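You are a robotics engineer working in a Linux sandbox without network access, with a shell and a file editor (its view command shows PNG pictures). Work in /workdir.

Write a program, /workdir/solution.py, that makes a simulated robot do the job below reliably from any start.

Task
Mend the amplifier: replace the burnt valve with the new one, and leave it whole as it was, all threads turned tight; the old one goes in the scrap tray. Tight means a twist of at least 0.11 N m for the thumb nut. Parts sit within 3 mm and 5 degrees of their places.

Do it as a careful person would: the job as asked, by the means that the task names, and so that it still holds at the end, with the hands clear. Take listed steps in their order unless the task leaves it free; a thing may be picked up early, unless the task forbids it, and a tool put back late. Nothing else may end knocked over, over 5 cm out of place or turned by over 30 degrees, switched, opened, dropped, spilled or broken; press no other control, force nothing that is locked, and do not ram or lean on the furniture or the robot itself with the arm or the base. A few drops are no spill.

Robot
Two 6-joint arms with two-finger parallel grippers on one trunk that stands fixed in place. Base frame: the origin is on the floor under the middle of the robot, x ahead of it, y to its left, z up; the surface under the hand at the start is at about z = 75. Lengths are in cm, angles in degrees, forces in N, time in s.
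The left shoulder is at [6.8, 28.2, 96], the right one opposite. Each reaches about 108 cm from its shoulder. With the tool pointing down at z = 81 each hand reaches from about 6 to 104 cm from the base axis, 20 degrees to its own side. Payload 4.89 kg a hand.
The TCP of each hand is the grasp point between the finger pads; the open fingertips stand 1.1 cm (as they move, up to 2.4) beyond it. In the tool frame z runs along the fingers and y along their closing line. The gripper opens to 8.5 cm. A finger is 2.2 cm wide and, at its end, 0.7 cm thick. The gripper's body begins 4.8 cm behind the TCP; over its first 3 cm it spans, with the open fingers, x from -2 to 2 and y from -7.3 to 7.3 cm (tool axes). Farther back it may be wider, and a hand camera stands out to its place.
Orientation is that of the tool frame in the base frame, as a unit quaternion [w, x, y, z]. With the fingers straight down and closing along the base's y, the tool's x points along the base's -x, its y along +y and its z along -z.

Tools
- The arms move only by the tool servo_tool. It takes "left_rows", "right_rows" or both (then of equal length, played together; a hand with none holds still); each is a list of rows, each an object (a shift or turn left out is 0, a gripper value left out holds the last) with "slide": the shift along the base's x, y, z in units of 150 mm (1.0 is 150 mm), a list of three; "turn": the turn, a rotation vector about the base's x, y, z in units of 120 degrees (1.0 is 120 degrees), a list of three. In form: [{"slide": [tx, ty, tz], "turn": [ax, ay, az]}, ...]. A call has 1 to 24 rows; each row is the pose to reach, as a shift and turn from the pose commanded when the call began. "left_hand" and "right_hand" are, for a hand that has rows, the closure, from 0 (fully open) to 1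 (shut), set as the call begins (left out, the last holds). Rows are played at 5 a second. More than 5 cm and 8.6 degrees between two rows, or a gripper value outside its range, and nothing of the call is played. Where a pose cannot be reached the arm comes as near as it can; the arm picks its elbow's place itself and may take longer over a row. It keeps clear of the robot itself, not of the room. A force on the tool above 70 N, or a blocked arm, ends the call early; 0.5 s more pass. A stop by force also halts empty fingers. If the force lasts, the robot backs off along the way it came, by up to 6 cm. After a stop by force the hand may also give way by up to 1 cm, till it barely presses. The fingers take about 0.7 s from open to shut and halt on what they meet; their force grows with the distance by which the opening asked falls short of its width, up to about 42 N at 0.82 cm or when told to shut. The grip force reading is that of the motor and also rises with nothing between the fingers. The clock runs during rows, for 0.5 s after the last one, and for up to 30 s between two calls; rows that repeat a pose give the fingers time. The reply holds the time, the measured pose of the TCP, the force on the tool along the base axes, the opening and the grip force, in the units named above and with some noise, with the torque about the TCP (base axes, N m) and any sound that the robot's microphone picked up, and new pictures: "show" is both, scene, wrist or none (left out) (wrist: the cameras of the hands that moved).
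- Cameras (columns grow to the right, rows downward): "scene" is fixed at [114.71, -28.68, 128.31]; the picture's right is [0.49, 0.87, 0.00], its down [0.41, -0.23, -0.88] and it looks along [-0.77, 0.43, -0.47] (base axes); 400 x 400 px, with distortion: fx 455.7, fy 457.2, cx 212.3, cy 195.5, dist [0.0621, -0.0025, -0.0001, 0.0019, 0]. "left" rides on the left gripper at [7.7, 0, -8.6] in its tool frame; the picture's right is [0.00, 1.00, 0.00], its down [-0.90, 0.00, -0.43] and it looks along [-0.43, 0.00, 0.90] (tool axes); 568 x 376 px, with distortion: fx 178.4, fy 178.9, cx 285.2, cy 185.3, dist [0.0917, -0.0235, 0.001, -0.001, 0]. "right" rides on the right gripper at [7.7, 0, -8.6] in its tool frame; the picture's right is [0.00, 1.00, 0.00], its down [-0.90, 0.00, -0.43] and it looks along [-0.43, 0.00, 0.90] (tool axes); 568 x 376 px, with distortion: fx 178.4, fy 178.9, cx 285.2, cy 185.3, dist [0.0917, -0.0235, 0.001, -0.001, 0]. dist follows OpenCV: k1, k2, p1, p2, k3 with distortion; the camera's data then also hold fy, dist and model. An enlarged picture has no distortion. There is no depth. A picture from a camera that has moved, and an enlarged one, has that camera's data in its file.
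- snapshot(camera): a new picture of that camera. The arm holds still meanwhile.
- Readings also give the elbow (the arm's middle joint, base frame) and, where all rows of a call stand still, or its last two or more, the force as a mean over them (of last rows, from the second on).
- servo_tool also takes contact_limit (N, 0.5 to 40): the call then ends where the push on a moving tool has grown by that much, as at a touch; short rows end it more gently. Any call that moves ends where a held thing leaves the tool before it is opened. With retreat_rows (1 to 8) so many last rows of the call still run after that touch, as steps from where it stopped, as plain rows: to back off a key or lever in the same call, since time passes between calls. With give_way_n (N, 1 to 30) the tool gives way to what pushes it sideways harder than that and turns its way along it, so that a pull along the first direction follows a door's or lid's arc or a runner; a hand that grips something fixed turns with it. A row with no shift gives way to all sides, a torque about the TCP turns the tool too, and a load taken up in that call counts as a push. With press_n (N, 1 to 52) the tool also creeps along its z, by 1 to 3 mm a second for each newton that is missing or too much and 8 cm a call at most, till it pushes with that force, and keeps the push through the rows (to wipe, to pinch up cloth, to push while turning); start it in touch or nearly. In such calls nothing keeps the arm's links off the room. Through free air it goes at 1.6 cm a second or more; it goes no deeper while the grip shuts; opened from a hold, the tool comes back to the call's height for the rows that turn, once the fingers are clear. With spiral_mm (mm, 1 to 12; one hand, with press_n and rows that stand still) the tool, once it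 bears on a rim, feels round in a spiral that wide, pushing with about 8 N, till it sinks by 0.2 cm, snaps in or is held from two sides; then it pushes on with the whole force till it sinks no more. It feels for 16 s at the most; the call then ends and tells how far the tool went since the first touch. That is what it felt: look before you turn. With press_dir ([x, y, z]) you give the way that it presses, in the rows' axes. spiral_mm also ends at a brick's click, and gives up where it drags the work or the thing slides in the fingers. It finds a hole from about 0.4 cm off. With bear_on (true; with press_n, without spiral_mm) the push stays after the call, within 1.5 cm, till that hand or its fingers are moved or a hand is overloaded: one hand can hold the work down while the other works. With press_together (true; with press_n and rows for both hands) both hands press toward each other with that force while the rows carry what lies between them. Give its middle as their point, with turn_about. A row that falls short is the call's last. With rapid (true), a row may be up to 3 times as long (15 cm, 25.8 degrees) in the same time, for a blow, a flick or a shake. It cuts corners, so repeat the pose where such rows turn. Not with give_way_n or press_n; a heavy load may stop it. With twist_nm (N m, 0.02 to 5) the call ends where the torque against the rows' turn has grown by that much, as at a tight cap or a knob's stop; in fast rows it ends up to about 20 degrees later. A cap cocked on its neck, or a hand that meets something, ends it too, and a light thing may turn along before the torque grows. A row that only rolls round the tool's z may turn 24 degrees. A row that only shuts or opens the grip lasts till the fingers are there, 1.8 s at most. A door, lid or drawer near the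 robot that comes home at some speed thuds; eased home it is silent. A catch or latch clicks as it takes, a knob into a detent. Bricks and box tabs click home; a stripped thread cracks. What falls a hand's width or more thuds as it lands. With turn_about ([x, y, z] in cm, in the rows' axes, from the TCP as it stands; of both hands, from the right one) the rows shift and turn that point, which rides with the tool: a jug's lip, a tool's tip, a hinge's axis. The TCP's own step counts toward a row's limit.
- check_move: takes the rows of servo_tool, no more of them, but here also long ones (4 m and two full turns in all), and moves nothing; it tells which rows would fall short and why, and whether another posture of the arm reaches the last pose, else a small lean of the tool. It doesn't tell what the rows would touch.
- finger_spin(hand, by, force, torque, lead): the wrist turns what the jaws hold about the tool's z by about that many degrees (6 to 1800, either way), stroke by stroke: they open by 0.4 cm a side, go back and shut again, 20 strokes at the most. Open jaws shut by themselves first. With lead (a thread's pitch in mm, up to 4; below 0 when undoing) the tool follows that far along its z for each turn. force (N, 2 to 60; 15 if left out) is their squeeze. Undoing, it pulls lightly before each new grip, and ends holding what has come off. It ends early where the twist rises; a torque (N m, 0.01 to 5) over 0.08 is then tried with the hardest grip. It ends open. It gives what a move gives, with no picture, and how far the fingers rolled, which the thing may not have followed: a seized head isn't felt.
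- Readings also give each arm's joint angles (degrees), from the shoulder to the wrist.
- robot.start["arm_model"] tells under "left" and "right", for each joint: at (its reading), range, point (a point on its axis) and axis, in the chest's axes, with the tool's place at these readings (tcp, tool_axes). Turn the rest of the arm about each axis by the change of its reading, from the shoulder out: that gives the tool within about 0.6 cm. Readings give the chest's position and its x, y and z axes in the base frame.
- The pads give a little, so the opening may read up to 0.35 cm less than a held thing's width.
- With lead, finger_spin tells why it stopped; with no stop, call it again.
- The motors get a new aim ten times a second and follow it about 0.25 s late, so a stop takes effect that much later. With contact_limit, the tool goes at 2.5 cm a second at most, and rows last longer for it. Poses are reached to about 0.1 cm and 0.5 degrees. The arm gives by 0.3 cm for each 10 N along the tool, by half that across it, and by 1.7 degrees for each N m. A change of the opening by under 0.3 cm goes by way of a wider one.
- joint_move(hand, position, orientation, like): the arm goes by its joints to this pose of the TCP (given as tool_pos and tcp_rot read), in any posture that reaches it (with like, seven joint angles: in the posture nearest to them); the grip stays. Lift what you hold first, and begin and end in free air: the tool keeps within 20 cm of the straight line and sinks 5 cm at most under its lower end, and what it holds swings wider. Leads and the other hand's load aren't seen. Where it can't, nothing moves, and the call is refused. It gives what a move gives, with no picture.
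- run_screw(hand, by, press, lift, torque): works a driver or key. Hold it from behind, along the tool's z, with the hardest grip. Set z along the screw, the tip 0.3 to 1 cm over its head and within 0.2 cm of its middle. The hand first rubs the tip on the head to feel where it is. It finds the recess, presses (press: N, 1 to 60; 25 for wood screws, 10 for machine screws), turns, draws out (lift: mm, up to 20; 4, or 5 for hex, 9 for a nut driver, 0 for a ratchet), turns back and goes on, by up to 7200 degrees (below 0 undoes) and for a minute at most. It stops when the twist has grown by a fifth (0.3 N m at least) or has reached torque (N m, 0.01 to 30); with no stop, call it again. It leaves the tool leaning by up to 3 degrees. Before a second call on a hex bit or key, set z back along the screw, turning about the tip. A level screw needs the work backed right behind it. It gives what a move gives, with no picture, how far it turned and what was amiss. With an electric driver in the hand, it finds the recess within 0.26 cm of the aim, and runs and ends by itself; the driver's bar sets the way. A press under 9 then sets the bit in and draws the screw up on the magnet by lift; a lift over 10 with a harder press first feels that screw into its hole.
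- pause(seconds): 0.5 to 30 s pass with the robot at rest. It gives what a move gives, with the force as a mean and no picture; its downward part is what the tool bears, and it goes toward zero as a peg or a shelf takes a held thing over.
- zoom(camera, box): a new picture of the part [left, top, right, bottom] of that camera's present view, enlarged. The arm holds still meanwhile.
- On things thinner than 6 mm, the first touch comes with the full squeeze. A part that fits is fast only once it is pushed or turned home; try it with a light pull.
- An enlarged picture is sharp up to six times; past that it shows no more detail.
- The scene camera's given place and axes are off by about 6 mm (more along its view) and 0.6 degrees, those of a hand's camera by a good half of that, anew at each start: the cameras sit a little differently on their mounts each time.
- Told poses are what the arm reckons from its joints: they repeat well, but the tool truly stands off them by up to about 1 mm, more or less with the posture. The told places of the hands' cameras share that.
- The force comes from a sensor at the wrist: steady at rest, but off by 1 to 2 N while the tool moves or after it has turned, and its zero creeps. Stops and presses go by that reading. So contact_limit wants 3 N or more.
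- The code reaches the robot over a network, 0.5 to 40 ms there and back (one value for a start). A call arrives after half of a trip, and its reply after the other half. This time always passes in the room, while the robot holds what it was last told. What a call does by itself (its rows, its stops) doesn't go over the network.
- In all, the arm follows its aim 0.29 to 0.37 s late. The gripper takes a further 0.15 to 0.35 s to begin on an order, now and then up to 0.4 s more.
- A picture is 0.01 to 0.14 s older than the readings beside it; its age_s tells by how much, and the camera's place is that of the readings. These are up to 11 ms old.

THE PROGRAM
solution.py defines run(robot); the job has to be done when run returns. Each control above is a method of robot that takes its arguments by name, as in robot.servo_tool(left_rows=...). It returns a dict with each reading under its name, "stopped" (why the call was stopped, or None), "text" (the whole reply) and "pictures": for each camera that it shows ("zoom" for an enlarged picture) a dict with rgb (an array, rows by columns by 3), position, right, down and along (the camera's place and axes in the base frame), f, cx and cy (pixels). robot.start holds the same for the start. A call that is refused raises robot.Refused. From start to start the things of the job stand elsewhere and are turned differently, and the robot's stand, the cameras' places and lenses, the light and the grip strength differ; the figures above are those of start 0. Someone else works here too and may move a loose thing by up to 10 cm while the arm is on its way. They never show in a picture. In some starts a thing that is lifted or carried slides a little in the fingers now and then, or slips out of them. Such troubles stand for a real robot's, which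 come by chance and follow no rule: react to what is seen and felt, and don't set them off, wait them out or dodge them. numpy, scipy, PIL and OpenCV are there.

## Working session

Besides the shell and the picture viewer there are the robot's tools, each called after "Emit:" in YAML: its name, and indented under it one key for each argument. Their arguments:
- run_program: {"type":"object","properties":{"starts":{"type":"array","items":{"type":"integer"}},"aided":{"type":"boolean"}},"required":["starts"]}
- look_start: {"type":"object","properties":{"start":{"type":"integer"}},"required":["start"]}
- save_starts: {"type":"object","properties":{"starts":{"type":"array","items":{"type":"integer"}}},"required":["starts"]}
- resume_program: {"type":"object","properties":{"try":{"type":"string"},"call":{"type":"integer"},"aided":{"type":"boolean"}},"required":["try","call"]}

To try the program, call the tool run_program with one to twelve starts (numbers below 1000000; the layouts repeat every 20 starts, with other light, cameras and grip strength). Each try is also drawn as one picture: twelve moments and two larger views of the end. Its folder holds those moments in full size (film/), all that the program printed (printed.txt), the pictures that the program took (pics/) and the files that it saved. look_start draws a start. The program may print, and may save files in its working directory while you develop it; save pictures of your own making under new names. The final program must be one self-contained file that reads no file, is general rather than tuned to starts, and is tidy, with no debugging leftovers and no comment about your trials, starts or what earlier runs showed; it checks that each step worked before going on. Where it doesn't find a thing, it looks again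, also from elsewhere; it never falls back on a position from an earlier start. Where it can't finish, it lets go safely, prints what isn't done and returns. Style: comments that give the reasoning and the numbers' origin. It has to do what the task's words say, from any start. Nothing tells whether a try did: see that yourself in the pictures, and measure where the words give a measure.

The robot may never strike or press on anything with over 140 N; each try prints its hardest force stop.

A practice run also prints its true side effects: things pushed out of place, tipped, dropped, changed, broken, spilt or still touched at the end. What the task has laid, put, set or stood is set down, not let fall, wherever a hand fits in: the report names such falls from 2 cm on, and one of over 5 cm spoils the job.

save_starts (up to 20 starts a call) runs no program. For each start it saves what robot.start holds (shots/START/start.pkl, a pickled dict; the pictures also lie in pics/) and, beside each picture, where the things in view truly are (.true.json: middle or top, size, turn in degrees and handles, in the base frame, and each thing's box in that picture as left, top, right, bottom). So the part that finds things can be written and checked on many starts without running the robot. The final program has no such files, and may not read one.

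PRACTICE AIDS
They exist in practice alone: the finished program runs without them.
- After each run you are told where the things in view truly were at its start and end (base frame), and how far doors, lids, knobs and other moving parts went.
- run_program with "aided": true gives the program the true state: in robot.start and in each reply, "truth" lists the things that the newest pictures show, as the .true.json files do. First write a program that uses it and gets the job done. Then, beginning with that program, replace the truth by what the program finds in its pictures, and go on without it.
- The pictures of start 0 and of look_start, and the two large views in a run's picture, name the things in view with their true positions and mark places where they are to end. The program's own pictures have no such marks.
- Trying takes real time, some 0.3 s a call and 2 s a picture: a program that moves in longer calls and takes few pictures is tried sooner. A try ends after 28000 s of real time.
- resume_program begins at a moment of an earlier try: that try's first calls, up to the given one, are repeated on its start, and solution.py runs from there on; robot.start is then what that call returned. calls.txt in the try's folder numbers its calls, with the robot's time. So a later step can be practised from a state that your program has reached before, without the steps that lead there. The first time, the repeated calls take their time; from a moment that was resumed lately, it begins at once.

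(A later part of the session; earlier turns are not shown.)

Emit:
run_program:
  starts: [312,313,314,315,316,317,318,319]
  aided: false

```text
start 312: the program ran to its end; ended at 1450 s after 429 calls; force stops 0; side effects: none; picture: runs/042_start312/film.png
truly, at the start (base frame, cm): valve guard middle [61.0, 3.0, 87.2], turned -90.0 degrees; new valve middle [74.4, 10.7, 77.8], turned -113.0 degrees; power valve middle [61.0, 7.4, 83.1], turned -90.0 degrees; power valve middle [61.0, -1.4, 83.1], turned -90.0 degrees; screening can middle [61.0, 3.0, 82.7], turned -90.0 degrees; thumb nut middle [61.0, 11.5, 88.7], turned -90.0 degrees; thumb nut middle [61.0, -5.5, 88.7], turned -90.0 degrees; burnt valve middle [61.0, 3.0, 82.2], turned -90.0 degrees; scrap top [65.0, -17.0, 75.4], turned -90.0 degrees; valve holder middle [65.0, 20.0, 76.2], turned -90.0 degrees; scrap tray middle [65.0, -17.0, 76.4], turned -90.0 degrees; drive middle [81.8, 34.0, 80.8], turned -90.0 degrees; marker middle [75.8, 24.8, 75.7], turned -86.0 degrees; drive middle [86.0, 34.0, 80.8], turned -90.0 degrees; charger switch middle [80.7, 18.6, 78.0], turned to -12.0 degrees (shut -12.0, open 12.0); amplifier middle [64.0, 3.0, 81.9], turned -90.0 degrees
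truly, at the end (base frame, cm): valve guard middle [61.0, 2.9, 87.2], turned -90.0 degrees; new valve middle [61.0, 3.0, 82.2], turned 166.0 degrees; power valve middle [61.0, 7.4, 83.1], turned -90.0 degrees; power valve middle [61.0, -1.4, 83.1], turned -90.0 degrees; screening can middle [61.0, 3.0, 82.7], turned -90.0 degrees; thumb nut middle [61.0, 11.5, 88.7], turned -61.0 degrees; thumb nut middle [61.0, -5.5, 88.7], turned 112.0 degrees; burnt valve middle [64.5, -17.1, 76.5], turned 105.0 degrees; scrap top [65.0, -17.0, 75.4], turned -90.0 degrees
truly, parts that move: charger switch turns from -12 (shut) to 12 (open) degrees: -12 at the start, -12 to -12 on the way, -12 at the end; copy button slides from 0 (shut) to 2 (open) mm: -0 at the start, -0 to -0 on the way, -0 at the end; second spring contact slides from 0 (shut) to 4 (open) mm: -0 at the start, -0 to -0 on the way, -0 at the end; first spring contact slides from 0 (shut) to 4 (open) mm: -0 at the start, -0 to -0 on the way, -0 at the end; dock switch turns from -12 (shut) to 12 (open) degrees: -12 at the start, -12 to -12 on the way, -12 at the end
The left nut has borne a twist of 0.24 N m.
The right nut has borne a twist of 0.22 N m.
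The amplifier is mended.

start 313: the program ran to its end; ended at 1450 s after 426 calls; force stops 0; side effects: none; picture: runs/042_start313/film.png
truly, at the start (base frame, cm): valve guard middle [66.0, 13.0, 87.2], turned -90.0 degrees; new valve middle [80.0, 21.1, 77.8], turned -67.0 degrees; power valve middle [66.0, 17.4, 83.1], turned -90.0 degrees; power valve middle [66.0, 8.6, 83.1], turned -90.0 degrees; screening can middle [66.0, 13.0, 82.7], turned -90.0 degrees; thumb nut middle [66.0, 21.5, 88.7], turned -90.0 degrees; thumb nut middle [66.0, 4.5, 88.7], turned -90.0 degrees; burnt valve middle [66.0, 13.0, 82.2], turned -90.0 degrees; scrap top [70.0, -7.0, 75.4], turned -90.0 degrees; scrap tray middle [70.0, -7.0, 76.4], turned -90.0 degrees; guitar pick middle [81.9, -6.9, 75.1], turned -90.0 degrees; tin lid middle [85.0, 1.0, 77.8], turned -90.0 degrees; valve holder middle [70.0, 30.0, 76.2], turned -90.0 degrees; amplifier middle [69.0, 13.0, 81.9], turned -90.0 degrees; guitar pick middle [86.3, -11.5, 75.1], turned -40.0 degrees; pick tin middle [85.0, 1.0, 76.5], turned -90.0 degrees
truly, at the end (base frame, cm): valve guard middle [66.1, 12.9, 87.2], turned -90.0 degrees; new valve middle [66.0, 13.0, 82.1], turned -154.0 degrees; power valve middle [66.0, 17.4, 83.1], turned -90.0 degrees; power valve middle [66.0, 8.6, 83.1], turned -90.0 degrees; screening can middle [66.0, 13.0, 82.7], turned -90.0 degrees; thumb nut middle [66.0, 21.5, 88.7], turned -61.0 degrees; thumb nut middle [66.0, 4.5, 88.7], turned -73.0 degrees; burnt valve middle [69.6, -6.5, 76.5], turned -76.0 degrees; scrap top [70.0, -7.0, 75.4], turned -90.0 degrees
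truly, parts that move: charger switch turns from -12 (shut) to 12 (open) degrees: -12 at the start, -12 to -12 on the way, -12 at the end; second spring contact slides from 0 (shut) to 4 (open) mm: -0 at the start, -0 to -0 on the way, -0 at the end; first spring contact slides from 0 (shut) to 4 (open) mm: -0 at the start, -0 to -0 on the way, -0 at the end; copy button slides from 0 (shut) to 2 (open) mm: -0 at the start, -0 to -0 on the way, -0 at the end; dock switch turns from -12 (shut) to 12 (open) degrees: -12 at the start, -12 to -12 on the way, -12 at the end
The left nut has borne a twist of 0.25 N m.
The right nut has borne a twist of 0.23 N m.
The amplifier is mended.

start 314: the program ran to its end; ended at 1910 s after 621 calls; force stops 0; side effects: none; picture: runs/042_start314/film.png
truly, at the start (base frame, cm): valve guard middle [66.0, 13.0, 87.2], turned -90.0 degrees; new valve middle [75.9, 32.8, 77.8], turned -170.0 degrees; power valve middle [66.0, 17.4, 83.1], turned -90.0 degrees; power valve middle [66.0, 8.6, 83.1], turned -90.0 degrees; screening can middle [66.0, 13.0, 82.7], turned -90.0 degrees; thumb nut middle [66.0, 21.5, 88.7], turned -90.0 degrees; thumb nut middle [66.0, 4.5, 88.7], turned -90.0 degrees; burnt valve middle [66.0, 13.0, 82.2], turned -90.0 degrees; scrap top [66.9, -5.3, 75.4], turned -130.0 degrees; scrap tray middle [66.9, -5.3, 76.4], turned -130.0 degrees; amplifier middle [69.0, 13.0, 81.9], turned -90.0 degrees; guitar pick middle [81.9, -6.9, 75.1], turned -90.0 degrees; valve holder middle [70.0, 30.0, 76.2], turned -90.0 degrees; tin lid middle [85.0, 1.0, 77.8], turned -90.0 degrees; pick tin middle [85.0, 1.0, 76.5], turned -90.0 degrees; guitar pick middle [86.3, -11.5, 75.1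], turned -40.0 degrees
truly, at the end (base frame, cm): valve guard middle [66.1, 13.0, 87.2], turned -90.0 degrees; new valve middle [66.0, 13.0, 82.2], turned -175.0 degrees; power valve middle [66.0, 17.4, 83.1], turned -90.0 degrees; power valve middle [66.0, 8.6, 83.1], turned -90.0 degrees; screening can middle [66.0, 13.0, 82.7], turned -89.0 degrees; thumb nut middle [66.0, 21.5, 88.7], turned 25.0 degrees; thumb nut middle [66.0, 4.5, 88.7], turned -131.0 degrees; burnt valve middle [67.4, -6.1, 76.4], turned 121.0 degrees; scrap top [66.9, -5.3, 75.4], turned -130.0 degrees
truly, parts that move: charger switch turns from -12 (shut) to 12 (open) degrees: -12 at the start, -12 to -12 on the way, -12 at the end; second spring contact slides from 0 (shut) to 4 (open) mm: -0 at the start, -0 to -0 on the way, -0 at the end; first spring contact slides from 0 (shut) to 4 (open) mm: -0 at the start, -0 to -0 on the way, -0 at the end; copy button slides from 0 (shut) to 2 (open) mm: -0 at the start, -0 to -0 on the way, -0 at the end; dock switch turns from -12 (shut) to 12 (open) degrees: -12 at the start, -12 to -12 on the way, -12 at the end
The left nut has borne a twist of 0.24 N m.
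the right nut did not go home; trying again
The right nut has borne a twist of 0.23 N m.
The amplifier is mended.

start 315: the program ran to its end; ended at 1582 s after 491 calls; force stops 0; side effects: none; picture: runs/042_start315/film.png
truly, at the start (base frame, cm): valve guard middle [81.0, 3.0, 87.2], turned -90.0 degrees; new valve middle [73.0, 16.4, 77.8], turned -166.0 degrees; power valve middle [81.0, 7.4, 83.1], turned -90.0 degrees; power valve middle [81.0, -1.4, 83.1], turned -90.0 degrees; screening can middle [81.0, 3.0, 82.7], turned -90.0 degrees; thumb nut middle [81.0, 11.5, 88.7], turned -90.0 degrees; thumb nut middle [81.0, -5.5, 88.7], turned -90.0 degrees; burnt valve middle [81.0, 3.0, 82.2], turned -90.0 degrees; scrap top [85.0, -17.0, 75.4], turned -90.0 degrees
truly, at the end (base frame, cm): valve guard middle [81.0, 3.0, 87.2], turned -90.0 degrees; new valve middle [81.0, 3.0, 82.1], turned -162.0 degrees; power valve middle [81.0, 7.4, 83.1], turned -90.0 degrees; power valve middle [81.0, -1.4, 83.1], turned -90.0 degrees; screening can middle [81.0, 3.0, 82.7], turned -89.0 degrees; thumb nut middle [81.0, 11.5, 88.7], turned -65.0 degrees; thumb nut middle [81.0, -5.5, 88.7], turned -106.0 degrees; burnt valve middle [84.7, -17.3, 76.5], turned 105.0 degrees; scrap top [85.0, -17.0, 75.4], turned -90.0 degrees
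truly, parts that move: charger switch turns from -12 (shut) to 12 (open) degrees: -12 at the start, -12 to -12 on the way, -12 at the end; second spring contact slides from 0 (shut) to 4 (open) mm: -0 at the start, -0 to -0 on the way, -0 at the end; first spring contact slides from 0 (shut) to 4 (open) mm: -0 at the start, -0 to -0 on the way, -0 at the end; dock switch turns from -12 (shut) to 12 (open) degrees: -12 at the start, -12 to -12 on the way, -12 at the end
the can has turned in the fingers; trying again
The left nut has borne a twist of 0.21 N m.
The right nut has borne a twist of 0.23 N m.
The amplifier is mended.

start 316: the program ran to its end; ended at 1499 s after 488 calls; force stops 0; side effects: none; picture: runs/042_start316/film.png
truly, at the start (base frame, cm): valve guard middle [76.0, 3.0, 87.2], turned -90.0 degrees; new valve middle [68.5, 16.2, 77.8], turned -95.0 degrees; power valve middle [76.0, 7.4, 83.1], turned -90.0 degrees; power valve middle [76.0, -1.4, 83.1], turned -90.0 degrees; screening can middle [76.0, 3.0, 82.7], turned -90.0 degrees; thumb nut middle [76.0, 11.5, 88.7], turned -90.0 degrees; thumb nut middle [76.0, -5.5, 88.7], turned -90.0 degrees; burnt valve middle [76.0, 3.0, 82.2], turned -90.0 degrees; scrap top [80.0, -17.0, 75.4], turned -90.0 degrees; scrap tray middle [80.0, -17.0, 76.4], turned -90.0 degrees; valve holder middle [80.0, 20.0, 76.2], turned -90.0 degrees; amplifier middle [79.0, 3.0, 81.9], turned -90.0 degrees
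truly, at the end (base frame, cm): valve guard middle [75.9, 3.0, 87.2], turned -90.0 degrees; new valve middle [76.0, 3.0, 82.2], turned -98.0 degrees; power valve middle [76.0, 7.4, 83.1], turned -90.0 degrees; power valve middle [76.0, -1.4, 83.1], turned -90.0 degrees; screening can middle [76.0, 3.0, 82.7], turned -90.0 degrees; thumb nut middle [76.0, 11.5, 88.7], turned -66.0 degrees; thumb nut middle [76.0, -5.5, 88.7], turned -73.0 degrees; burnt valve middle [80.1, -17.0, 76.5], turned 106.0 degrees; scrap top [80.0, -17.0, 75.4], turned -90.0 degrees
truly, parts that move: charger switch turns from -12 (shut) to 12 (open) degrees: -12 at the start, -12 to -12 on the way, -12 at the end; second spring contact slides from 0 (shut) to 4 (open) mm: -0 at the start, -0 to -0 on the way, -0 at the end; first spring contact slides from 0 (shut) to 4 (open) mm: -0 at the start, -0 to -0 on the way, -0 at the end; copy button slides from 0 (shut) to 2 (open) mm: -0 at the start, -0 to -0 on the way, -0 at the end; dock switch turns from -12 (shut) to 12 (open) degrees: -12 at the start, -12 to -12 on the way, -12 at the end
The left nut has borne a twist of 0.25 N m.
The right nut has borne a twist of 0.20 N m.
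The amplifier is mended.

start 317: the program ran to its end; ended at 1499 s after 469 calls; force stops 0; side effects: none; picture: runs/042_start317/film.png
truly, at the start (base frame, cm): valve guard middle [61.0, 8.0, 87.2], turned -90.0 degrees; new valve middle [52.5, 0.7, 77.8], turned 147.0 degrees; power valve middle [61.0, 12.4, 83.1], turned -90.0 degrees; power valve middle [61.0, 3.6, 83.1], turned -90.0 degrees; screening can middle [61.0, 8.0, 82.7], turned -90.0 degrees; thumb nut middle [61.0, 16.5, 88.7], turned -90.0 degrees; thumb nut middle [61.0, -0.5, 88.7], turned -90.0 degrees; burnt valve middle [61.0, 8.0, 82.2], turned -90.0 degrees; scrap top [65.0, -12.0, 75.4], turned -90.0 degrees; valve holder middle [65.0, 25.0, 76.2], turned -90.0 degrees; scrap tray middle [65.0, -12.0, 76.4], turned -90.0 degrees; drive middle [81.8, 39.0, 80.8], turned -90.0 degrees; marker middle [75.8, 29.8, 75.7], turned -86.0 degrees; charger switch middle [80.7, 23.6, 78.0], turned to -12.0 degrees (shut -12.0, open 12.0); drive middle [86.0, 39.0, 80.8], turned -90.0 degrees; amplifier middle [64.0, 8.0, 81.9], turned -90.0 degrees
truly, at the end (base frame, cm): valve guard middle [61.0, 8.0, 87.2], turned -90.0 degrees; new valve middle [61.0, 8.0, 82.1], turned 144.0 degrees; power valve middle [61.0, 12.4, 83.1], turned -90.0 degrees; power valve middle [61.0, 3.6, 83.1], turned -90.0 degrees; screening can middle [61.0, 8.0, 82.7], turned -90.0 degrees; thumb nut middle [61.0, 16.5, 88.7], turned -68.0 degrees; thumb nut middle [61.0, -0.5, 88.7], turned -70.0 degrees; burnt valve middle [65.0, -12.1, 76.5], turned 105.0 degrees; scrap top [65.0, -12.0, 75.4], turned -90.0 degrees; valve holder middle [65.0, 25.0, 76.2], turned -90.0 degrees
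truly, parts that move: charger switch turns from -12 (shut) to 12 (open) degrees: -12 at the start, -12 to -12 on the way, -12 at the end; second spring contact slides from 0 (shut) to 4 (open) mm: -0 at the start, -0 to -0 on the way, -0 at the end; first spring contact slides from 0 (shut) to 4 (open) mm: -0 at the start, -0 to -0 on the way, -0 at the end; copy button slides from 0 (shut) to 2 (open) mm: -0 at the start, -0 to -0 on the way, -0 at the end; dock switch turns from -12 (shut) to 12 (open) degrees: -12 at the start, -12 to -12 on the way, -12 at the end
the guard is not where it was; trying again
The left nut has borne a twist of 0.23 N m.
The right nut has borne a twist of 0.25 N m.
The amplifier is mended.

start 318: the program ran to its end; ended at 1548 s after 486 calls; force stops 0; side effects: none; picture: runs/042_start318/film.png
truly, at the start (base frame, cm): valve guard middle [71.0, 3.0, 87.2], turned -90.0 degrees; new valve middle [69.2, 16.4, 77.8], turned 33.0 degrees; power valve middle [71.0, 7.4, 83.1], turned -90.0 degrees; power valve middle [71.0, -1.4, 83.1], turned -90.0 degrees; screening can middle [71.0, 3.0, 82.7], turned -90.0 degrees; thumb nut middle [71.0, 11.5, 88.7], turned -90.0 degrees; thumb nut middle [71.0, -5.5, 88.7], turned -90.0 degrees; burnt valve middle [71.0, 3.0, 82.2], turned -90.0 degrees; scrap top [75.0, -17.0, 75.4], turned -90.0 degrees; valve holder middle [75.0, 20.0, 76.2], turned -90.0 degrees; amplifier middle [74.0, 3.0, 81.9], turned -90.0 degrees; scrap tray middle [75.0, -17.0, 76.4], turned -90.0 degrees
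truly, at the end (base frame, cm): valve guard middle [71.0, 2.9, 87.2], turned -90.0 degrees; new valve middle [71.0, 3.0, 82.2], turned 33.0 degrees; power valve middle [71.0, 7.4, 83.1], turned -90.0 degrees; power valve middle [71.0, -1.4, 83.1], turned -90.0 degrees; screening can middle [71.0, 3.0, 82.7], turned -90.0 degrees; thumb nut middle [71.0, 11.5, 88.7], turned -68.0 degrees; thumb nut middle [71.0, -5.5, 88.7], turned -85.0 degrees; burnt valve middle [74.8, -17.2, 76.5], turned 106.0 degrees; scrap top [75.0, -17.0, 75.4], turned -90.0 degrees
truly, parts that move: charger switch turns from -12 (shut) to 12 (open) degrees: -12 at the start, -12 to -12 on the way, -12 at the end; second spring contact slides from 0 (shut) to 4 (open) mm: -0 at the start, -0 to -0 on the way, -0 at the end; first spring contact slides from 0 (shut) to 4 (open) mm: -0 at the start, -0 to -0 on the way, -0 at the end; copy button slides from 0 (shut) to 2 (open) mm: -0 at the start, -0 to -0 on the way, -0 at the end; dock switch turns from -12 (shut) to 12 (open) degrees: -12 at the start, -12 to -12 on the way, -12 at the end
The left nut has borne a twist of 0.23 N m.
The right nut has borne a twist of 0.22 N m.
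The amplifier is mended.

start 319: the program ran to its end; ended at 1520 s after 498 calls; force stops 0; side effects: none; picture: runs/042_start319/film.png
truly, at the start (base frame, cm): valve guard middle [61.0, 13.0, 87.2], turned -90.0 degrees; new valve middle [58.0, 28.6, 77.8], turned -69.0 degrees; power valve middle [61.0, 17.4, 83.1], turned -90.0 degrees; power valve middle [61.0, 8.6, 83.1], turned -90.0 degrees; screening can middle [61.0, 13.0, 82.7], turned -90.0 degrees; thumb nut middle [61.0, 21.5, 88.7], turned -90.0 degrees; thumb nut middle [61.0, 4.5, 88.7], turned -90.0 degrees; burnt valve middle [61.0, 13.0, 82.2], turned -90.0 degrees; scrap top [65.0, -7.0, 75.4], turned -90.0 degrees; valve holder middle [65.0, 30.0, 76.2], turned -90.0 degrees; amplifier middle [64.0, 13.0, 81.9], turned -90.0 degrees
truly, at the end (base frame, cm): valve guard middle [61.0, 13.1, 87.2], turned -90.0 degrees; new valve middle [61.0, 13.0, 82.2], turned -66.0 degrees; power valve middle [61.0, 17.4, 83.1], turned -90.0 degrees; power valve middle [61.0, 8.6, 83.1], turned -90.0 degrees; screening can middle [61.0, 13.0, 82.7], turned -90.0 degrees; thumb nut middle [61.0, 21.5, 88.7], turned -26.0 degrees; thumb nut middle [61.0, 4.5, 88.7], turned -76.0 degrees; burnt valve middle [65.0, -6.9, 76.5], turned -75.0 degrees; scrap top [65.0, -7.0, 75.4], turned -90.0 degrees; valve holder middle [65.0, 30.0, 76.2], turned -90.0 degrees
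truly, parts that move: charger switch turns from -12 (shut) to 12 (open) degrees: -12 at the start, -12 to -12 on the way, -12 at the end; second spring contact slides from 0 (shut) to 4 (open) mm: -0 at the start, -0 to -0 on the way, -0 at the end; first spring contact slides from 0 (shut) to 4 (open) mm: -0 at the start, -0 to -0 on the way, -0 at the end; dock switch turns from -12 (shut) to 12 (open) degrees: -12 at the start, -12 to -12 on the way, -12 at the end
The left nut has borne a twist of 0.19 N m.
The right nut has borne a twist of 0.20 N m.
The amplifier is mended.
```

View /workdir/runs/042_start314/film.png

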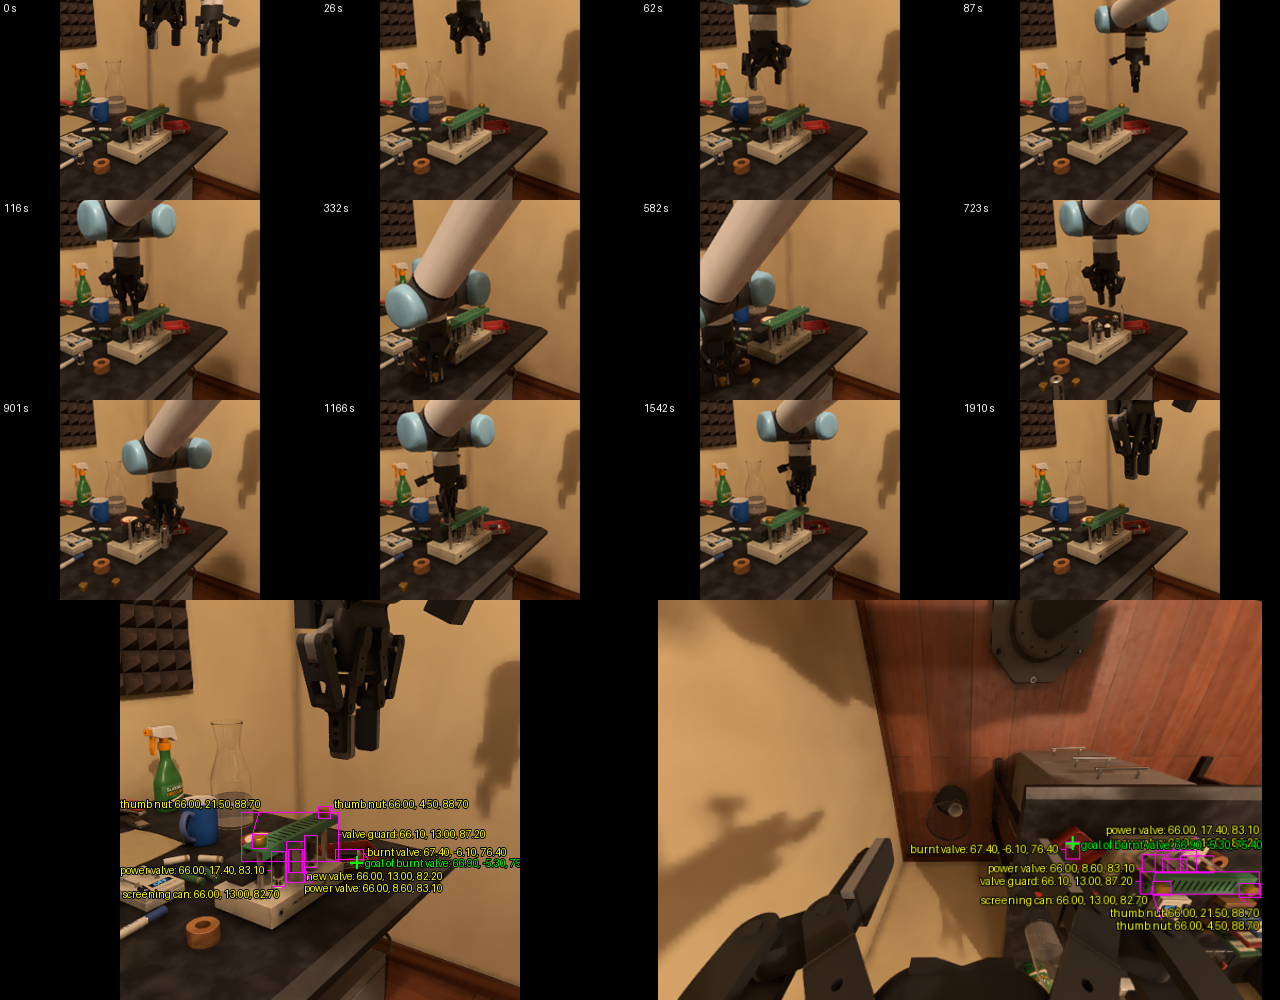

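```bash
cd /workdir && for d in runs/041_start3* runs/042_start3*; do echo "== $d"; cat $d/printed.txt; done; ls runs/042_start314; grep -n -i "spin" runs/042_start314/calls.txt | cut -c1-260 | tail -30
```

```text
== runs/041_start300
The left nut has borne a twist of 0.21 N m.
The right nut has borne a twist of 0.22 N m.
The amplifier is mended.
== runs/041_start301
The left nut has borne a twist of 0.21 N m.
The right nut has borne a twist of 0.31 N m.
The amplifier is mended.
== runs/041_start302
The left nut has borne a twist of 0.20 N m.
The right nut has borne a twist of 0.19 N m.
The amplifier is mended.
== runs/041_start303
the can has turned in the fingers; trying again
The left nut has borne a twist of 0.21 N m.
The right nut has borne a twist of 0.24 N m.
The amplifier is mended.
== runs/041_start304
The left nut has borne a twist of 0.27 N m.
The right nut has borne a twist of 0.21 N m.
The amplifier is mended.
== runs/041_start305
the guard is not where it was; trying again
The left nut has borne a twist of 0.35 N m.
the right nut slipped out of the fingers; trying again
The right nut has borne a twist of 0.23 N m.
The amplifier is mended.
== runs/041_start306
the can has turned in the fingers; trying again
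The left nut has borne a twist of 0.24 N m.
The right nut has borne a twist of 0.20 N m.
The amplifier is mended.
== runs/041_start307
the guard is not where it was; trying again
The left nut has borne a twist of 0.22 N m.
The right nut has borne a twist of 0.23 N m.
The amplifier is mended.
== runs/041_start308
The left nut has borne a twist of 0.27 N m.
The right nut has borne a twist of 0.21 N m.
The amplifier is mended.
== runs/041_start309
The left nut has borne a twist of 0.23 N m.
The right nut has borne a twist of 0.23 N m.
The amplifier is mended.
== runs/041_start310
The left nut has borne a twist of 0.21 N m.
The right nut has borne a twist of 0.20 N m.
The amplifier is mended.
== runs/041_start311
the scrap tray is not where it was; trying again
The left nut has borne a twist of 0.27 N m.
The right nut has borne a twist of 0.25 N m.
The amplifier is mended.
== runs/042_start312
The left nut has borne a twist of 0.24 N m.
The right nut has borne a twist of 0.22 N m.
The amplifier is mended.
== runs/042_start313
The left nut has borne a twist of 0.25 N m.
The right nut has borne a twist of 0.23 N m.
The amplifier is mended.
== runs/042_start314
The left nut has borne a twist of 0.24 N m.
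the right nut did not go home; trying again
The right nut has borne a twist of 0.23 N m.
The amplifier is mended.
== runs/042_start315
the can has turned in the fingers; trying again
The left nut has borne a twist of 0.21 N m.
The right nut has borne a twist of 0.23 N m.
The amplifier is mended.
== runs/042_start316
The left nut has borne a twist of 0.25 N m.
The right nut has borne a twist of 0.20 N m.
The amplifier is mended.
== runs/042_start317
the guard is not where it was; trying again
The left nut has borne a twist of 0.23 N m.
The right nut has borne a twist of 0.25 N m.
The amplifier is mended.
== runs/042_start318
The left nut has borne a twist of 0.23 N m.
The right nut has borne a twist of 0.22 N m.
The amplifier is mended.
== runs/042_start319
The left nut has borne a twist of 0.19 N m.
The right nut has borne a twist of 0.20 N m.
The amplifier is mended.
calls.txt
film
film.png
pics
printed.txt
solution.py
73:73 192.7 s finger_spin
75:75 262.8 s finger_spin
77:77 314.3 s finger_spin
98:98 428.4 s finger_spin
100:100 497.9 s finger_spin
102:102 549.2 s finger_spin
356:356 1165.5 s finger_spin
359:359 1235.7 s finger_spin
587:587 1790.5 s finger_spin
591:591 1861.8 s finger_spin
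```

```bash
cd /workdir && sed -n 355,621p runs/042_start314/calls.txt | awk '{printf "%s:%s:%s  ", $1,$2,$4} END {print ""}' | fold -w 220; ls runs/042_start314/pics | tail -60 | grep png | tr '\n' ' '
```

```text
355:1099.2:servo_tool  356:1165.5:finger_spin  357:1169.5:servo_tool  358:1173.4:servo_tool  359:1235.7:finger_spin  360:1239.7:servo_tool  361:1241.0:servo_tool  362:1242.3:servo_tool  363:1243.7:servo_tool  364:1245.0:
servo_tool  365:1246.4:servo_tool  366:1247.8:servo_tool  367:1249.1:servo_tool  368:1250.5:servo_tool  369:1252.0:servo_tool  370:1254.5:servo_tool  371:1255.9:servo_tool  372:1255.9:zoom  373:1258.7:servo_tool  374:126
0.0:servo_tool  375:1260.1:zoom  376:1262.8:servo_tool  377:1264.2:servo_tool  378:1264.2:zoom  379:1267.7:servo_tool  380:1267.7:zoom  381:1269.2:servo_tool  382:1273.1:servo_tool  383:1278.7:servo_tool  384:1280.0:serv
o_tool  385:1280.0:zoom  386:1281.5:servo_tool  387:1283.4:servo_tool  388:1283.4:zoom  389:1284.4:servo_tool  390:1286.0:servo_tool  391:1287.3:servo_tool  392:1287.4:zoom  393:1292.7:servo_tool  394:1296.4:servo_tool  
395:1298.4:servo_tool  396:1311.1:servo_tool  397:1314.5:servo_tool  398:1318.8:servo_tool  399:1318.8:zoom  400:1320.2:servo_tool  401:1321.6:servo_tool  402:1323.0:servo_tool  403:1324.3:servo_tool  404:1325.7:servo_to
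ol  405:1327.0:servo_tool  406:1329.2:servo_tool  407:1334.3:servo_tool  408:1336.3:servo_tool  409:1341.4:servo_tool  410:1342.4:servo_tool  411:1343.7:servo_tool  412:1344.7:servo_tool  413:1346.0:servo_tool  414:1348.
3:servo_tool  415:1353.5:servo_tool  416:1355.4:servo_tool  417:1360.6:servo_tool  418:1361.5:servo_tool  419:1362.9:servo_tool  420:1363.8:servo_tool  421:1365.2:servo_tool  422:1366.5:servo_tool  423:1367.9:servo_tool 
 424:1369.2:servo_tool  425:1371.6:servo_tool  426:1376.7:servo_tool  427:1378.7:servo_tool  428:1383.8:servo_tool  429:1384.8:servo_tool  430:1386.1:servo_tool  431:1387.1:servo_tool  432:1388.4:servo_tool  433:1389.8:s
ervo_tool  434:1392.2:servo_tool  435:1397.3:servo_tool  436:1399.3:servo_tool  437:1404.5:servo_tool  438:1405.4:servo_tool  439:1406.8:servo_tool  440:1407.7:servo_tool  441:1409.0:servo_tool  442:1410.4:servo_tool  44
3:1412.5:servo_tool  444:1417.7:servo_tool  445:1419.6:servo_tool  446:1424.8:servo_tool  447:1425.7:servo_tool  448:1427.1:servo_tool  449:1428.0:servo_tool  450:1429.4:servo_tool  451:1430.7:servo_tool  452:1432.1:serv
o_tool  453:1433.4:servo_tool  454:1435.6:servo_tool  455:1440.8:servo_tool  456:1442.7:servo_tool  457:1447.9:servo_tool  458:1448.8:servo_tool  459:1450.2:servo_tool  460:1451.1:servo_tool  461:1452.5:servo_tool  462:1
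454.7:servo_tool  463:1459.9:servo_tool  464:1461.8:servo_tool  465:1467.0:servo_tool  466:1467.9:servo_tool  467:1469.3:servo_tool  468:1470.2:servo_tool  469:1471.6:servo_tool  470:1473.5:servo_tool  471:1478.7:servo_t
ool  472:1480.7:servo_tool  473:1485.8:servo_tool  474:1486.8:servo_tool  475:1488.1:servo_tool  476:1489.0:servo_tool  477:1490.4:servo_tool  478:1492.4:servo_tool  479:1497.5:servo_tool  480:1499.5:servo_tool  481:1504
.7:servo_tool  482:1505.6:servo_tool  483:1507.0:servo_tool  484:1507.9:servo_tool  485:1509.2:servo_tool  486:1510.6:servo_tool  487:1512.0:servo_tool  488:1513.8:servo_tool  489:1519.0:servo_tool  490:1520.9:servo_tool
  491:1526.1:servo_tool  492:1527.0:servo_tool  493:1528.4:servo_tool  494:1529.3:servo_tool  495:1530.7:servo_tool  496:1532.0:servo_tool  497:1533.4:servo_tool  498:1534.7:servo_tool  499:1536.7:servo_tool  500:1541.8:
servo_tool  501:1543.8:servo_tool  502:1548.9:servo_tool  503:1549.9:servo_tool  504:1551.2:servo_tool  505:1552.2:servo_tool  506:1553.5:servo_tool  507:1555.8:servo_tool  508:1560.9:servo_tool  509:1562.8:servo_tool  5
10:1568.0:servo_tool  511:1569.0:servo_tool  512:1570.3:servo_tool  513:1571.2:servo_tool  514:1572.6:servo_tool  515:1574.8:servo_tool  516:1580.0:servo_tool  517:1581.9:servo_tool  518:1587.0:servo_tool  519:1588.0:ser
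vo_tool  520:1589.3:servo_tool  521:1590.3:servo_tool  522:1591.7:servo_tool  523:1593.0:servo_tool  524:1594.3:servo_tool  525:1595.7:servo_tool  526:1597.9:servo_tool  527:1603.1:servo_tool  528:1605.0:servo_tool  529:
1610.2:servo_tool  530:1611.1:servo_tool  531:1612.5:servo_tool  532:1613.4:servo_tool  533:1614.8:servo_tool  534:1616.1:servo_tool  535:1617.5:servo_tool  536:1618.8:servo_tool  537:1620.9:servo_tool  538:1626.0:servo_
tool  539:1628.0:servo_tool  540:1633.1:servo_tool  541:1634.1:servo_tool  542:1635.4:servo_tool  543:1636.4:servo_tool  544:1637.7:servo_tool  545:1640.0:servo_tool  546:1645.2:servo_tool  547:1647.2:servo_tool  548:165
2.3:servo_tool  549:1653.2:servo_tool  550:1654.6:servo_tool  551:1655.5:servo_tool  552:1656.9:servo_tool  553:1659.1:servo_tool  554:1664.3:servo_tool  555:1666.2:servo_tool  556:1671.4:servo_tool  557:1672.3:servo_too
l  558:1673.5:servo_tool  559:1674.8:servo_tool  560:1676.8:servo_tool  561:1676.8:zoom  562:1679.6:servo_tool  563:1680.9:servo_tool  564:1681.0:zoom  565:1683.7:servo_tool  566:1685.1:servo_tool  567:1685.1:zoom  568:1
691.8:servo_tool  569:1693.6:servo_tool  570:1693.6:zoom  571:1693.7:zoom  572:1695.8:servo_tool  573:1697.4:servo_tool  574:1697.5:zoom  575:1698.8:servo_tool  576:1700.2:servo_tool  577:1701.6:servo_tool  578:1704.1:se
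rvo_tool  579:1709.2:servo_tool  580:1710.7:servo_tool  581:1712.0:servo_tool  582:1716.2:servo_tool  583:1720.3:servo_tool  584:1721.7:servo_tool  585:1723.0:servo_tool  586:1724.4:servo_tool  587:1790.5:finger_spin  58
8:1794.4:servo_tool  589:1798.4:servo_tool  590:1799.7:servo_tool  591:1861.8:finger_spin  592:1865.2:servo_tool  593:1866.5:servo_tool  594:1867.9:servo_tool  595:1869.2:servo_tool  596:1870.6:servo_tool  597:1871.9:ser
vo_tool  598:1873.3:servo_tool  599:1874.6:servo_tool  600:1876.0:servo_tool  601:1877.3:servo_tool  602:1878.7:servo_tool  603:1880.0:servo_tool  604:1881.4:servo_tool  605:1882.7:servo_tool  606:1884.1:servo_tool  607:
1885.4:servo_tool  608:1886.8:servo_tool  609:1888.1:servo_tool  610:1889.7:servo_tool  611:1892.0:servo_tool  612:1893.4:servo_tool  613:1893.4:zoom  614:1896.2:servo_tool  615:1897.5:servo_tool  616:1897.6:zoom  617:19
00.3:servo_tool  618:1901.7:servo_tool  619:1901.7:zoom  620:1905.1:servo_tool  621:1909.8:servo_tool  
322_zoom.png 327_zoom.png 330_zoom.png 334_zoom.png 341_zoom.png 352_zoom.png 355_zoom.png 358_zoom.png 360_zoom.png 365_zoom.png 368_zoom.png 372_zoom.png 379_zoom.png 411_zoom.png 414_zoom.png 417_zoom.png 419_zoom.png 424_zoom.png 427_zoom.png 431_zoom.png 439_zoom.png 605_zoom.png 608_zoom.png 611_zoom.png 614_zoom.png 615_zoom.png 618_zoom.png 659_zoom.png 662_zoom.png 665_zoom.png 
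```

```bash
cd /workdir && grep -n "did not go home" solution.py; grep -n "^def \|^class \|    def " solution.py
```

```text
1372:        raise Setback(f'the {part.name} did not go home')
28:def unit(v):
32:def wrap(degrees):
36:def turn(degrees):
41:def angle(a, b):
45:def heading(v):
49:def level(v, z=0.0):
53:def ring(radius, count):
57:def span(a, b):
62:class Pose:
63:    def __init__(self, t=(0, 0, 0), R=np.eye(3)):
66:    def __call__(self, points):
69:    def __matmul__(self, other):
72:    def __add__(self, shift):
75:    def __sub__(self, shift):
78:    def at_height(self, z):
81:    def inverse(self):
84:    def nudged(self, q):
88:    def way_to(self, other):
92:    def yaw(self):
96:    def tilt(self):
100:def fallen(pose):
107:class Shape:
111:    def __init__(self, *pieces):
116:    def contour(self, eye):
125:def edge(start, end, face_a, face_b, gap, crease=False):
132:def rim(half_x, half_y, z, face, gap, at=(0, 0), hollow=False):
142:def lathe(profile, creases=(), gap=0.2, facets=40):
149:    def place(rz, a):
164:def shifted(rows, by):
168:def block(low, high, gap):
223:class Thing:
228:    def __init__(self, name, shape, size, sure, tint=None, hold=None, home=None, mark=None, boxes=None):
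242:    def middle(self, pose=None):
245:    def upended(self, pose):
248:    def gap(self, points):
254:    def top(self, points):
260:    def depth(self, R):
266:    def stances(self, tilts):
274:    def resting(self, R):
281:def camera_pose(picture):
286:class View:
289:    def __init__(self, picture, mount=None):
301:    def project(self, points, camera=None):
306:    def scale(self, point):
310:    def hide(self, points):
313:    def sample(self, image, uv, how=cv2.INTER_LINEAR):
317:    def pick(self, image, points):
323:    def shows(self, uv):
327:    def contour(self, shape, pose):
332:    def field(self, blur):
348:    def agreement(self, shape, pose, shifts=np.zeros((1, 3)), slack=0.0):
359:    def matches(self, shape, pose, reach):
377:    def tinted(self, tint, points):
384:    def bare(self, tone):
399:def solve(misses, start, spread):
401:    def scaled(q):
407:def agreement_of(views, shape, pose, slack=0.0):
411:def fit(views, shape, guess, spread, frame=Pose(), reaches=(5, 3, 2)):
418:        def misses(q):
426:def lattice(radius, step, axes=(X, Y)):
432:def search(views, shape, poses, shifts, step):
440:def turned(thing, pose, axes, most, step=None):
446:def fit_mount(views, guard, guess):
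455:    def misses(q):
472:def scan(views, thing, places, tilts, step, keep=3):
496:def right_way(views, thing, pose):
498:    def evidence(way):
505:def changed(views, earlier, points):
519:def carve(views, places):
532:class Setback(Exception):
536:def hand_at(place, yaw=0.0, lean=0.0):
541:def fingertip(opening):
546:def hand_parts(opening):
550:    def face(half_x, y0, y1, z, x=0.0):
561:def hand_skin(opening):
563:    def between(a, b):
570:class Arm:
571:    def __init__(self, robot, side):
584:    def read(self, reply):
592:    def posture(self, pose):
604:    def reaches(self, pose):
609:    def within_reach(self, pose):
615:    def play(self, rows, opening=None, **options):
632:    def let_go(self):
637:    def jaws(self, opening):
640:    def move(self, goal, opening=None, within=0.2):
653:    def roll(self, degrees, sink=0.0, pace=15.5, **options):
658:    def roll_for(self, goal):
665:    def swing_to(self, goal, opening=None):
671:    def press(self, force):
675:    def wipe(self, way, force):
678:    def spin(self, **orders):
682:    def feel(self, goal, force=4, pace=0.5):
694:    def look(self, point, radius, past_load=True):
714:def eased(count):
725:class Failure(Exception):
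729:def cells(points):
734:class Workplace:
737:    def __init__(self, robot):
757:    def standing(self, but=None):
762:    def place_amplifier(self, pose):
768:    def at_home(self, part):
774:    def clear_height(self):
780:    def rise(self):
785:    def travel(self, goal, opening=None):
790:    def retire(self, arm):
795:    def relief(self):
802:    def carry(self, goal):
814:        def leg(a, b, bodies):
822:        def gates(end, bodies):
841:    def glide(self, goal):
850:    def look_round(self, point, radius, height=0):
860:    def calibrate(self, guess):
875:    def find_amplifier(self):
892:    def take_stock(self):
910:    def work_area(self, step, ahead=0):
914:    def inside(self, points):
918:    def survey(self, ahead=0):
923:    def supports(self, thing, places):
935:    def caught(self, views):
943:    def leads(self, thing):
963:    def find(self, thing):
968:    def inspect(self, thing, guess, doubt=1.0):
1004:    def look_again(self, thing):
1008:    def glance(self, thing, reach=1.4):
1023:    def sight(self, shape, feature, hand, aside):
1051:def slant_of(R):
1056:def resting_lean(slant):
1061:class Job(Workplace):
1062:    def __init__(self, robot):
1067:    def risk(self, hand, part, shut=False):
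1084:    def best(self, part, options, shut=False):
1098:    def descend(self, goal):
1103:    def unusual(self, part, pose, hand):
1110:    def grip(self, part, pose, R, slide=0.0):
1117:    def grips(self, part):
1142:    def draw_out(self, part):
1144:        def room(way):
1158:    def make_room(self, part):
1165:    def reach_for(self, part):
1185:    def take(self, part):
1208:    def check_hold(self):
1225:    def slant(self):
1228:    def fetch(self, part):
1240:    def set_down(self, hand):
1250:    def release(self):
1254:    def lowered(self, spots, merits, lean):
1272:    def park(self, part):
1294:    def clear_away(self, part):
1298:    def discard(self, part):
1318:    def in_tray(self, part):
1325:    def hand_home(self, part):
1334:    def line_up(self, part):
1345:    def pick_off(self, part):
1352:    def seat(self, part, rim, shifts, has_taken):
1374:    def confirm(self, part):
1389:    def plug_in(self, part, rim, force):
1394:        def snaps(high):
1403:    def put_valve_in(self):
1407:    def put_can_on(self):
1411:    def put_guard_on(self):
1423:    def unscrew(self, nut):
1436:    def start_thread(self, high):
1449:    def tighten(self, nut):
1471:    def screw_on(self, nut):
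1482:    def withdraw(self):
1491:    def persist(self, step, *arguments):
1504:    def give_up(self):
1517:    def steps(self):
1528:def run(robot):
```

```bash
cd /workdir && sed -n 1320,1539p solution.py
```

```text
            self.find(part)
        return np.all(abs(self.tray.pose.inverse()(part.middle())) < (5.2, 3.95, 3.5))

    # ---- putting together

    def hand_home(self, part):
        """The hand's pose with the part at its home, in one of the turns in which that looks as it did.
        Before the part is taken, the usual grip is supposed."""
        arm, home = self.arm, self.amplifier.pose @ part.home
        held = arm.held if arm.load else hand_at(sum(part.hold) * Z, -90 * arm.sign).inverse()
        yaws = range(0, 360, {self.guard: 360, self.can: 90}.get(part, 15))
        hands = [home @ Pose(R=turn(yaw * Z)) @ held.inverse() for yaw in yaws]
        return self.best(part, [(self.unusual(part, home, hand), hand) for hand in hands])

    def line_up(self, part):
        """A fresh look at where the part has to go: a nut's stud, or the two posts."""
        amplifier, hand = self.amplifier, self.hand_home(part)
        if part in self.nuts:
            self.place_amplifier(amplifier.pose + self.sight(STUD, level(part.home.t, 13.5), hand, 2 * X))
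        else:
            aside = 6, 6 * np.sign(hand.R[:, 1] @ (hand.t - self.arm.shoulder)), 0
            left, right = (self.sight(POST, way * STUD_AT + 12.5 * Z, hand, aside) for way in (1, -1))
            swing = math.degrees((right - left) @ amplifier.pose.R[:, 0] / (2 * STUD_AT[1]))
            self.place_amplifier(amplifier.pose.nudged(np.r_[(left + right) / 2, swing * Z]))

    def pick_off(self, part):
        """A guard or nut that lies on the amplifier may hide the studs."""
        if part.lost:
            self.find(part)
        if self.amplifier.top(part.pose(part.points)).any():
            self.fetch(part)

    def seat(self, part, rim, shifts, has_taken):
        """Brings the part to its home and lowers it. If it is off, it stops on a rim that much higher."""
        arm = self.arm
        self.line_up(part)
        self.fetch(part)
        home = self.hand_home(part) @ arm.held
        self.carry(home @ arm.held.inverse())
        self.check_hold()
        hand, arm.heard = home @ arm.held.inverse(), ''
        for shift in shifts:
            over = hand + shift + (rim + 0.4) * Z
            arm.move(over.at_height(max(arm.aim.t[2], over.t[2])))
            if arm.feel(over) and arm.pose.t[2] > over.t[2] + 0.6:
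                break
            arm.move(over.at_height(arm.aim.t[2]), within=0.04)
            arm.feel(hand + shift - 0.6 * Z, pace=0.1)
            if has_taken(arm.pose.t[2] - hand.t[2]):
                return self.release()
            arm.feel(arm.aim.at_height(over.t[2]), force=15)
        self.amplifier.lost = True
        raise Setback(f'the {part.name} did not go home')

    def confirm(self, part):
        """Checks that the part sits at its home as closely as the task asks. It was felt to go there,
        so a fainter sight of it will do."""
        home = self.amplifier.pose @ part.home
        self.rise()
        part.lost = True
        if not self.inspect(part, home, doubt=0.7):
            raise Setback(f'the {part.name} is not seen at its place')
        if np.linalg.norm(part.pose.t - home.t) > 0.3 or part.pose.tilt > 5:
            raise Setback(f'the {part.name} does not sit right')
        # The windows show the can's turn within about 1 degree, which leaves 4 of the task's 5.
        if part is self.can and angle(part.pose.R[:, 0], home.R[:, 0]) > 4:
            raise Setback(f'the {part.name} has turned in the fingers')
        part.fitted = True

    def plug_in(self, part, rim, force):
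        """Valve and can are fast once they are heard to snap in. A straight push comes first, since feeling
        round leans a part that has already entered. The arm gives by 0.03 cm for each newton."""
        arm = self.arm

        def snaps(high):
            if 'snap' not in arm.heard:
                arm.feel(arm.aim - (high + 0.04 * force) * Z, force=force, pace=0.1)
            if 'snap' not in arm.heard:
                arm.press(force)
            return 'snap' in arm.heard
        self.seat(part, rim, FEEL_ROUND[:1], snaps)
        self.confirm(part)

    def put_valve_in(self):
        """The socket stands 0.5 over the seated valve's foot, and the valve snaps in at 12 N."""
        self.plug_in(self.valve, 0.5, 18)

    def put_can_on(self):
        """The socket's skirt stands 0.8 over the seated can's foot, and the can snaps on at 4 N."""
        self.plug_in(self.can, 0.8, 8)

    def put_guard_on(self):
        """The studs' ends stand 1.2 over its plate; it is on when it has sunk by half of that."""
        self.pick_off(self.guard)
        if 'pop' in self.arm.heard:     # a knock has loosened the can
            if self.arm.load:
                self.park(self.guard)
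            self.persist(self.put_can_on)
        self.seat(self.guard, 1.2, FEEL_ROUND, lambda high: high < 0.6)
        self.confirm(self.guard)

    # ---- threads; a call of finger_spin lasts for a good two turns

    def unscrew(self, nut):
        """Three calls do it unless the pads slip. The hand rises by the lead even then, so it is
        set back each time to a height that suits the nut anywhere on its thread."""
        arm, start = self.arm, self.arm.aim
        for _ in range(8):
            arm.spin(by=-1800, force=60, lead=-10 * PITCH)
            if 'come off' in arm.stopped:
                nut.pose += (arm.pose.t[2] - start.t[2]) * Z
                return
            arm.move(Pose(start.t + 3 * PITCH * Z, arm.aim.R), within=0.06)
        nut.lost = True
        raise Setback(f'the {nut.name} does not come off')

    def start_thread(self, high):
        """Turns the nut on about its own axis; it has taken if it then withstands a light pull. Its foot
        stands 0.45 high where it has slipped over the stud's end, and 0.8 where it has not."""
        arm = self.arm
        if high > 0.9:
            return False
        axis = ((arm.pose @ arm.held).t - arm.pose.t).tolist()
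        arm.roll(-300, sink=0.05 + PITCH, turn_about=axis)
        if arm.feel(arm.aim + 0.6 * Z, pace=0.1):
            return True
        arm.roll(300, turn_about=axis)
        return False

    def tighten(self, nut):
        """Runs the nut down and pulls it up with the hardest grip. Gives the twist that it has borne."""
        arm = self.arm
        hand = hand_at(self.amplifier.pose(nut.home.t) + sum(nut.hold) * Z)
        hand = hand_at(hand.t, -arm.posture(hand)[1])
        for _ in range(5):
            arm.move(hand + 3 * PITCH * Z, within=0.06)
            arm.spin(by=1800, force=15, torque=1.5 * TIGHT, lead=10 * PITCH)
            if arm.stopped:
                break
        arm.move(hand, within=0.06)
        zero, twists = arm.twist, [0]
        arm.jaws(0)
        # The torque reads well only at rest, hence the small steps. The pads ride over the nut's
        # twelve faces and bite once on each, with 0.2 to 0.35 N m; the steps cover two faces.
        while max(twists) < 2 * TIGHT and len(twists) < 25:
            arm.roll(-2.5)
            twists.append(arm.twist - zero)
        arm.jaws(2 * nut.radius + ROOM)
        # The zero creeps as the wrist turns.
        return max(twists) - max(0, arm.twist - zero)

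    def screw_on(self, nut):
        self.pick_off(nut)
        self.seat(nut, 0.85, FEEL_ROUND, self.start_thread)
        twist = self.tighten(nut)
        if twist < 1.2 * TIGHT:     # with room for the reading's noise of 0.01
            raise Setback(f'the {nut.name} does not come tight')
        self.confirm(nut)
        print(f'The {nut.name} has borne a twist of {twist:.2f} N m.')

    # ---- the whole

    def withdraw(self):
        """After a setback: straight up, with the load if it comes along freely."""
        arm = self.arm
        if arm.load and arm.feel(arm.aim + Z, force=15):
            arm.let_go().lost = True
        if not arm.load:
            arm.jaws(min(arm.opening + 1, 8.5))
        self.rise()

    def persist(self, step, *arguments):
        self.bumps = []
        for self.setbacks in range(10):
            try:
                if self.setbacks:
                    self.withdraw()
                if self.amplifier.lost:
                    self.look_again(self.amplifier)
                return step(*arguments)
            except Setback as setback:
                print(f'{setback}; trying again')
        raise Failure('too many setbacks')

    def give_up(self):
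        """Puts down what is held, on a free place or else on whatever is under it, and clears the hand."""
        arm = self.arm
        try:
            self.withdraw()
            if arm.load:
                self.park(arm.load)
        except (Setback, Failure):
            if arm.load:
                arm.feel(arm.aim.at_height(self.bench))
                self.release()
        self.retire(arm)

    def steps(self):
        return [('find the things', self.take_stock),
                *((f'take off the {part.name}', self.clear_away, part) for part in (*self.nuts, self.guard, self.can)),
                ('lay the burnt valve in the tray', self.discard, self.burnt),
                ('plug in the new valve', self.put_valve_in),
                ('put the can back', self.put_can_on),
                ('put the guard back', self.put_guard_on),
                *((f'screw the {nut.name} tight', self.screw_on, nut) for nut in self.nuts),
                ('take the hand away', lambda: self.retire(self.arm))]


def run(robot):
    job = Job(robot)
    steps = job.steps()
    try:
        while steps:
            job.persist(*steps[0][1:])
            steps.pop(0)
        print('The amplifier is mended.')
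    except (Failure, robot.Refused) as failure:
        print(f'Stopped: {failure}. Not done: {"; ".join(step[0] for step in steps)}.')
        with contextlib.suppress(Setback, robot.Refused):
            job.give_up()
```

```bash
cd /workdir && python3 - <<'E'
from PIL import Image
import os
d='runs/042_start314/pics/'
names=['419','424','427','431','439','605','608','611','614','615','618']
ims=[Image.open(d+n+'_zoom.png').convert('RGB') for n in names]
print([i.size for i in ims])
W=400
sheet=Image.new('RGB',(W*4,W*3))
from PIL import ImageDraw
for k,(n,i) in enumerate(zip(names,ims)):
    i=i.copy(); i.thumbnail((W,W))
    ImageDraw.Draw(i).text((4,4),n,fill=(255,255,0))
    sheet.paste(i,((k%4)*W,(k//4)*W))
sheet.save('dev/sheet_314.png')
E
```

```text
[(568, 377), (568, 377), (568, 377), (568, 377), (568, 377), (568, 377), (568, 377), (568, 377), (568, 377), (568, 377), (568, 377)]
```

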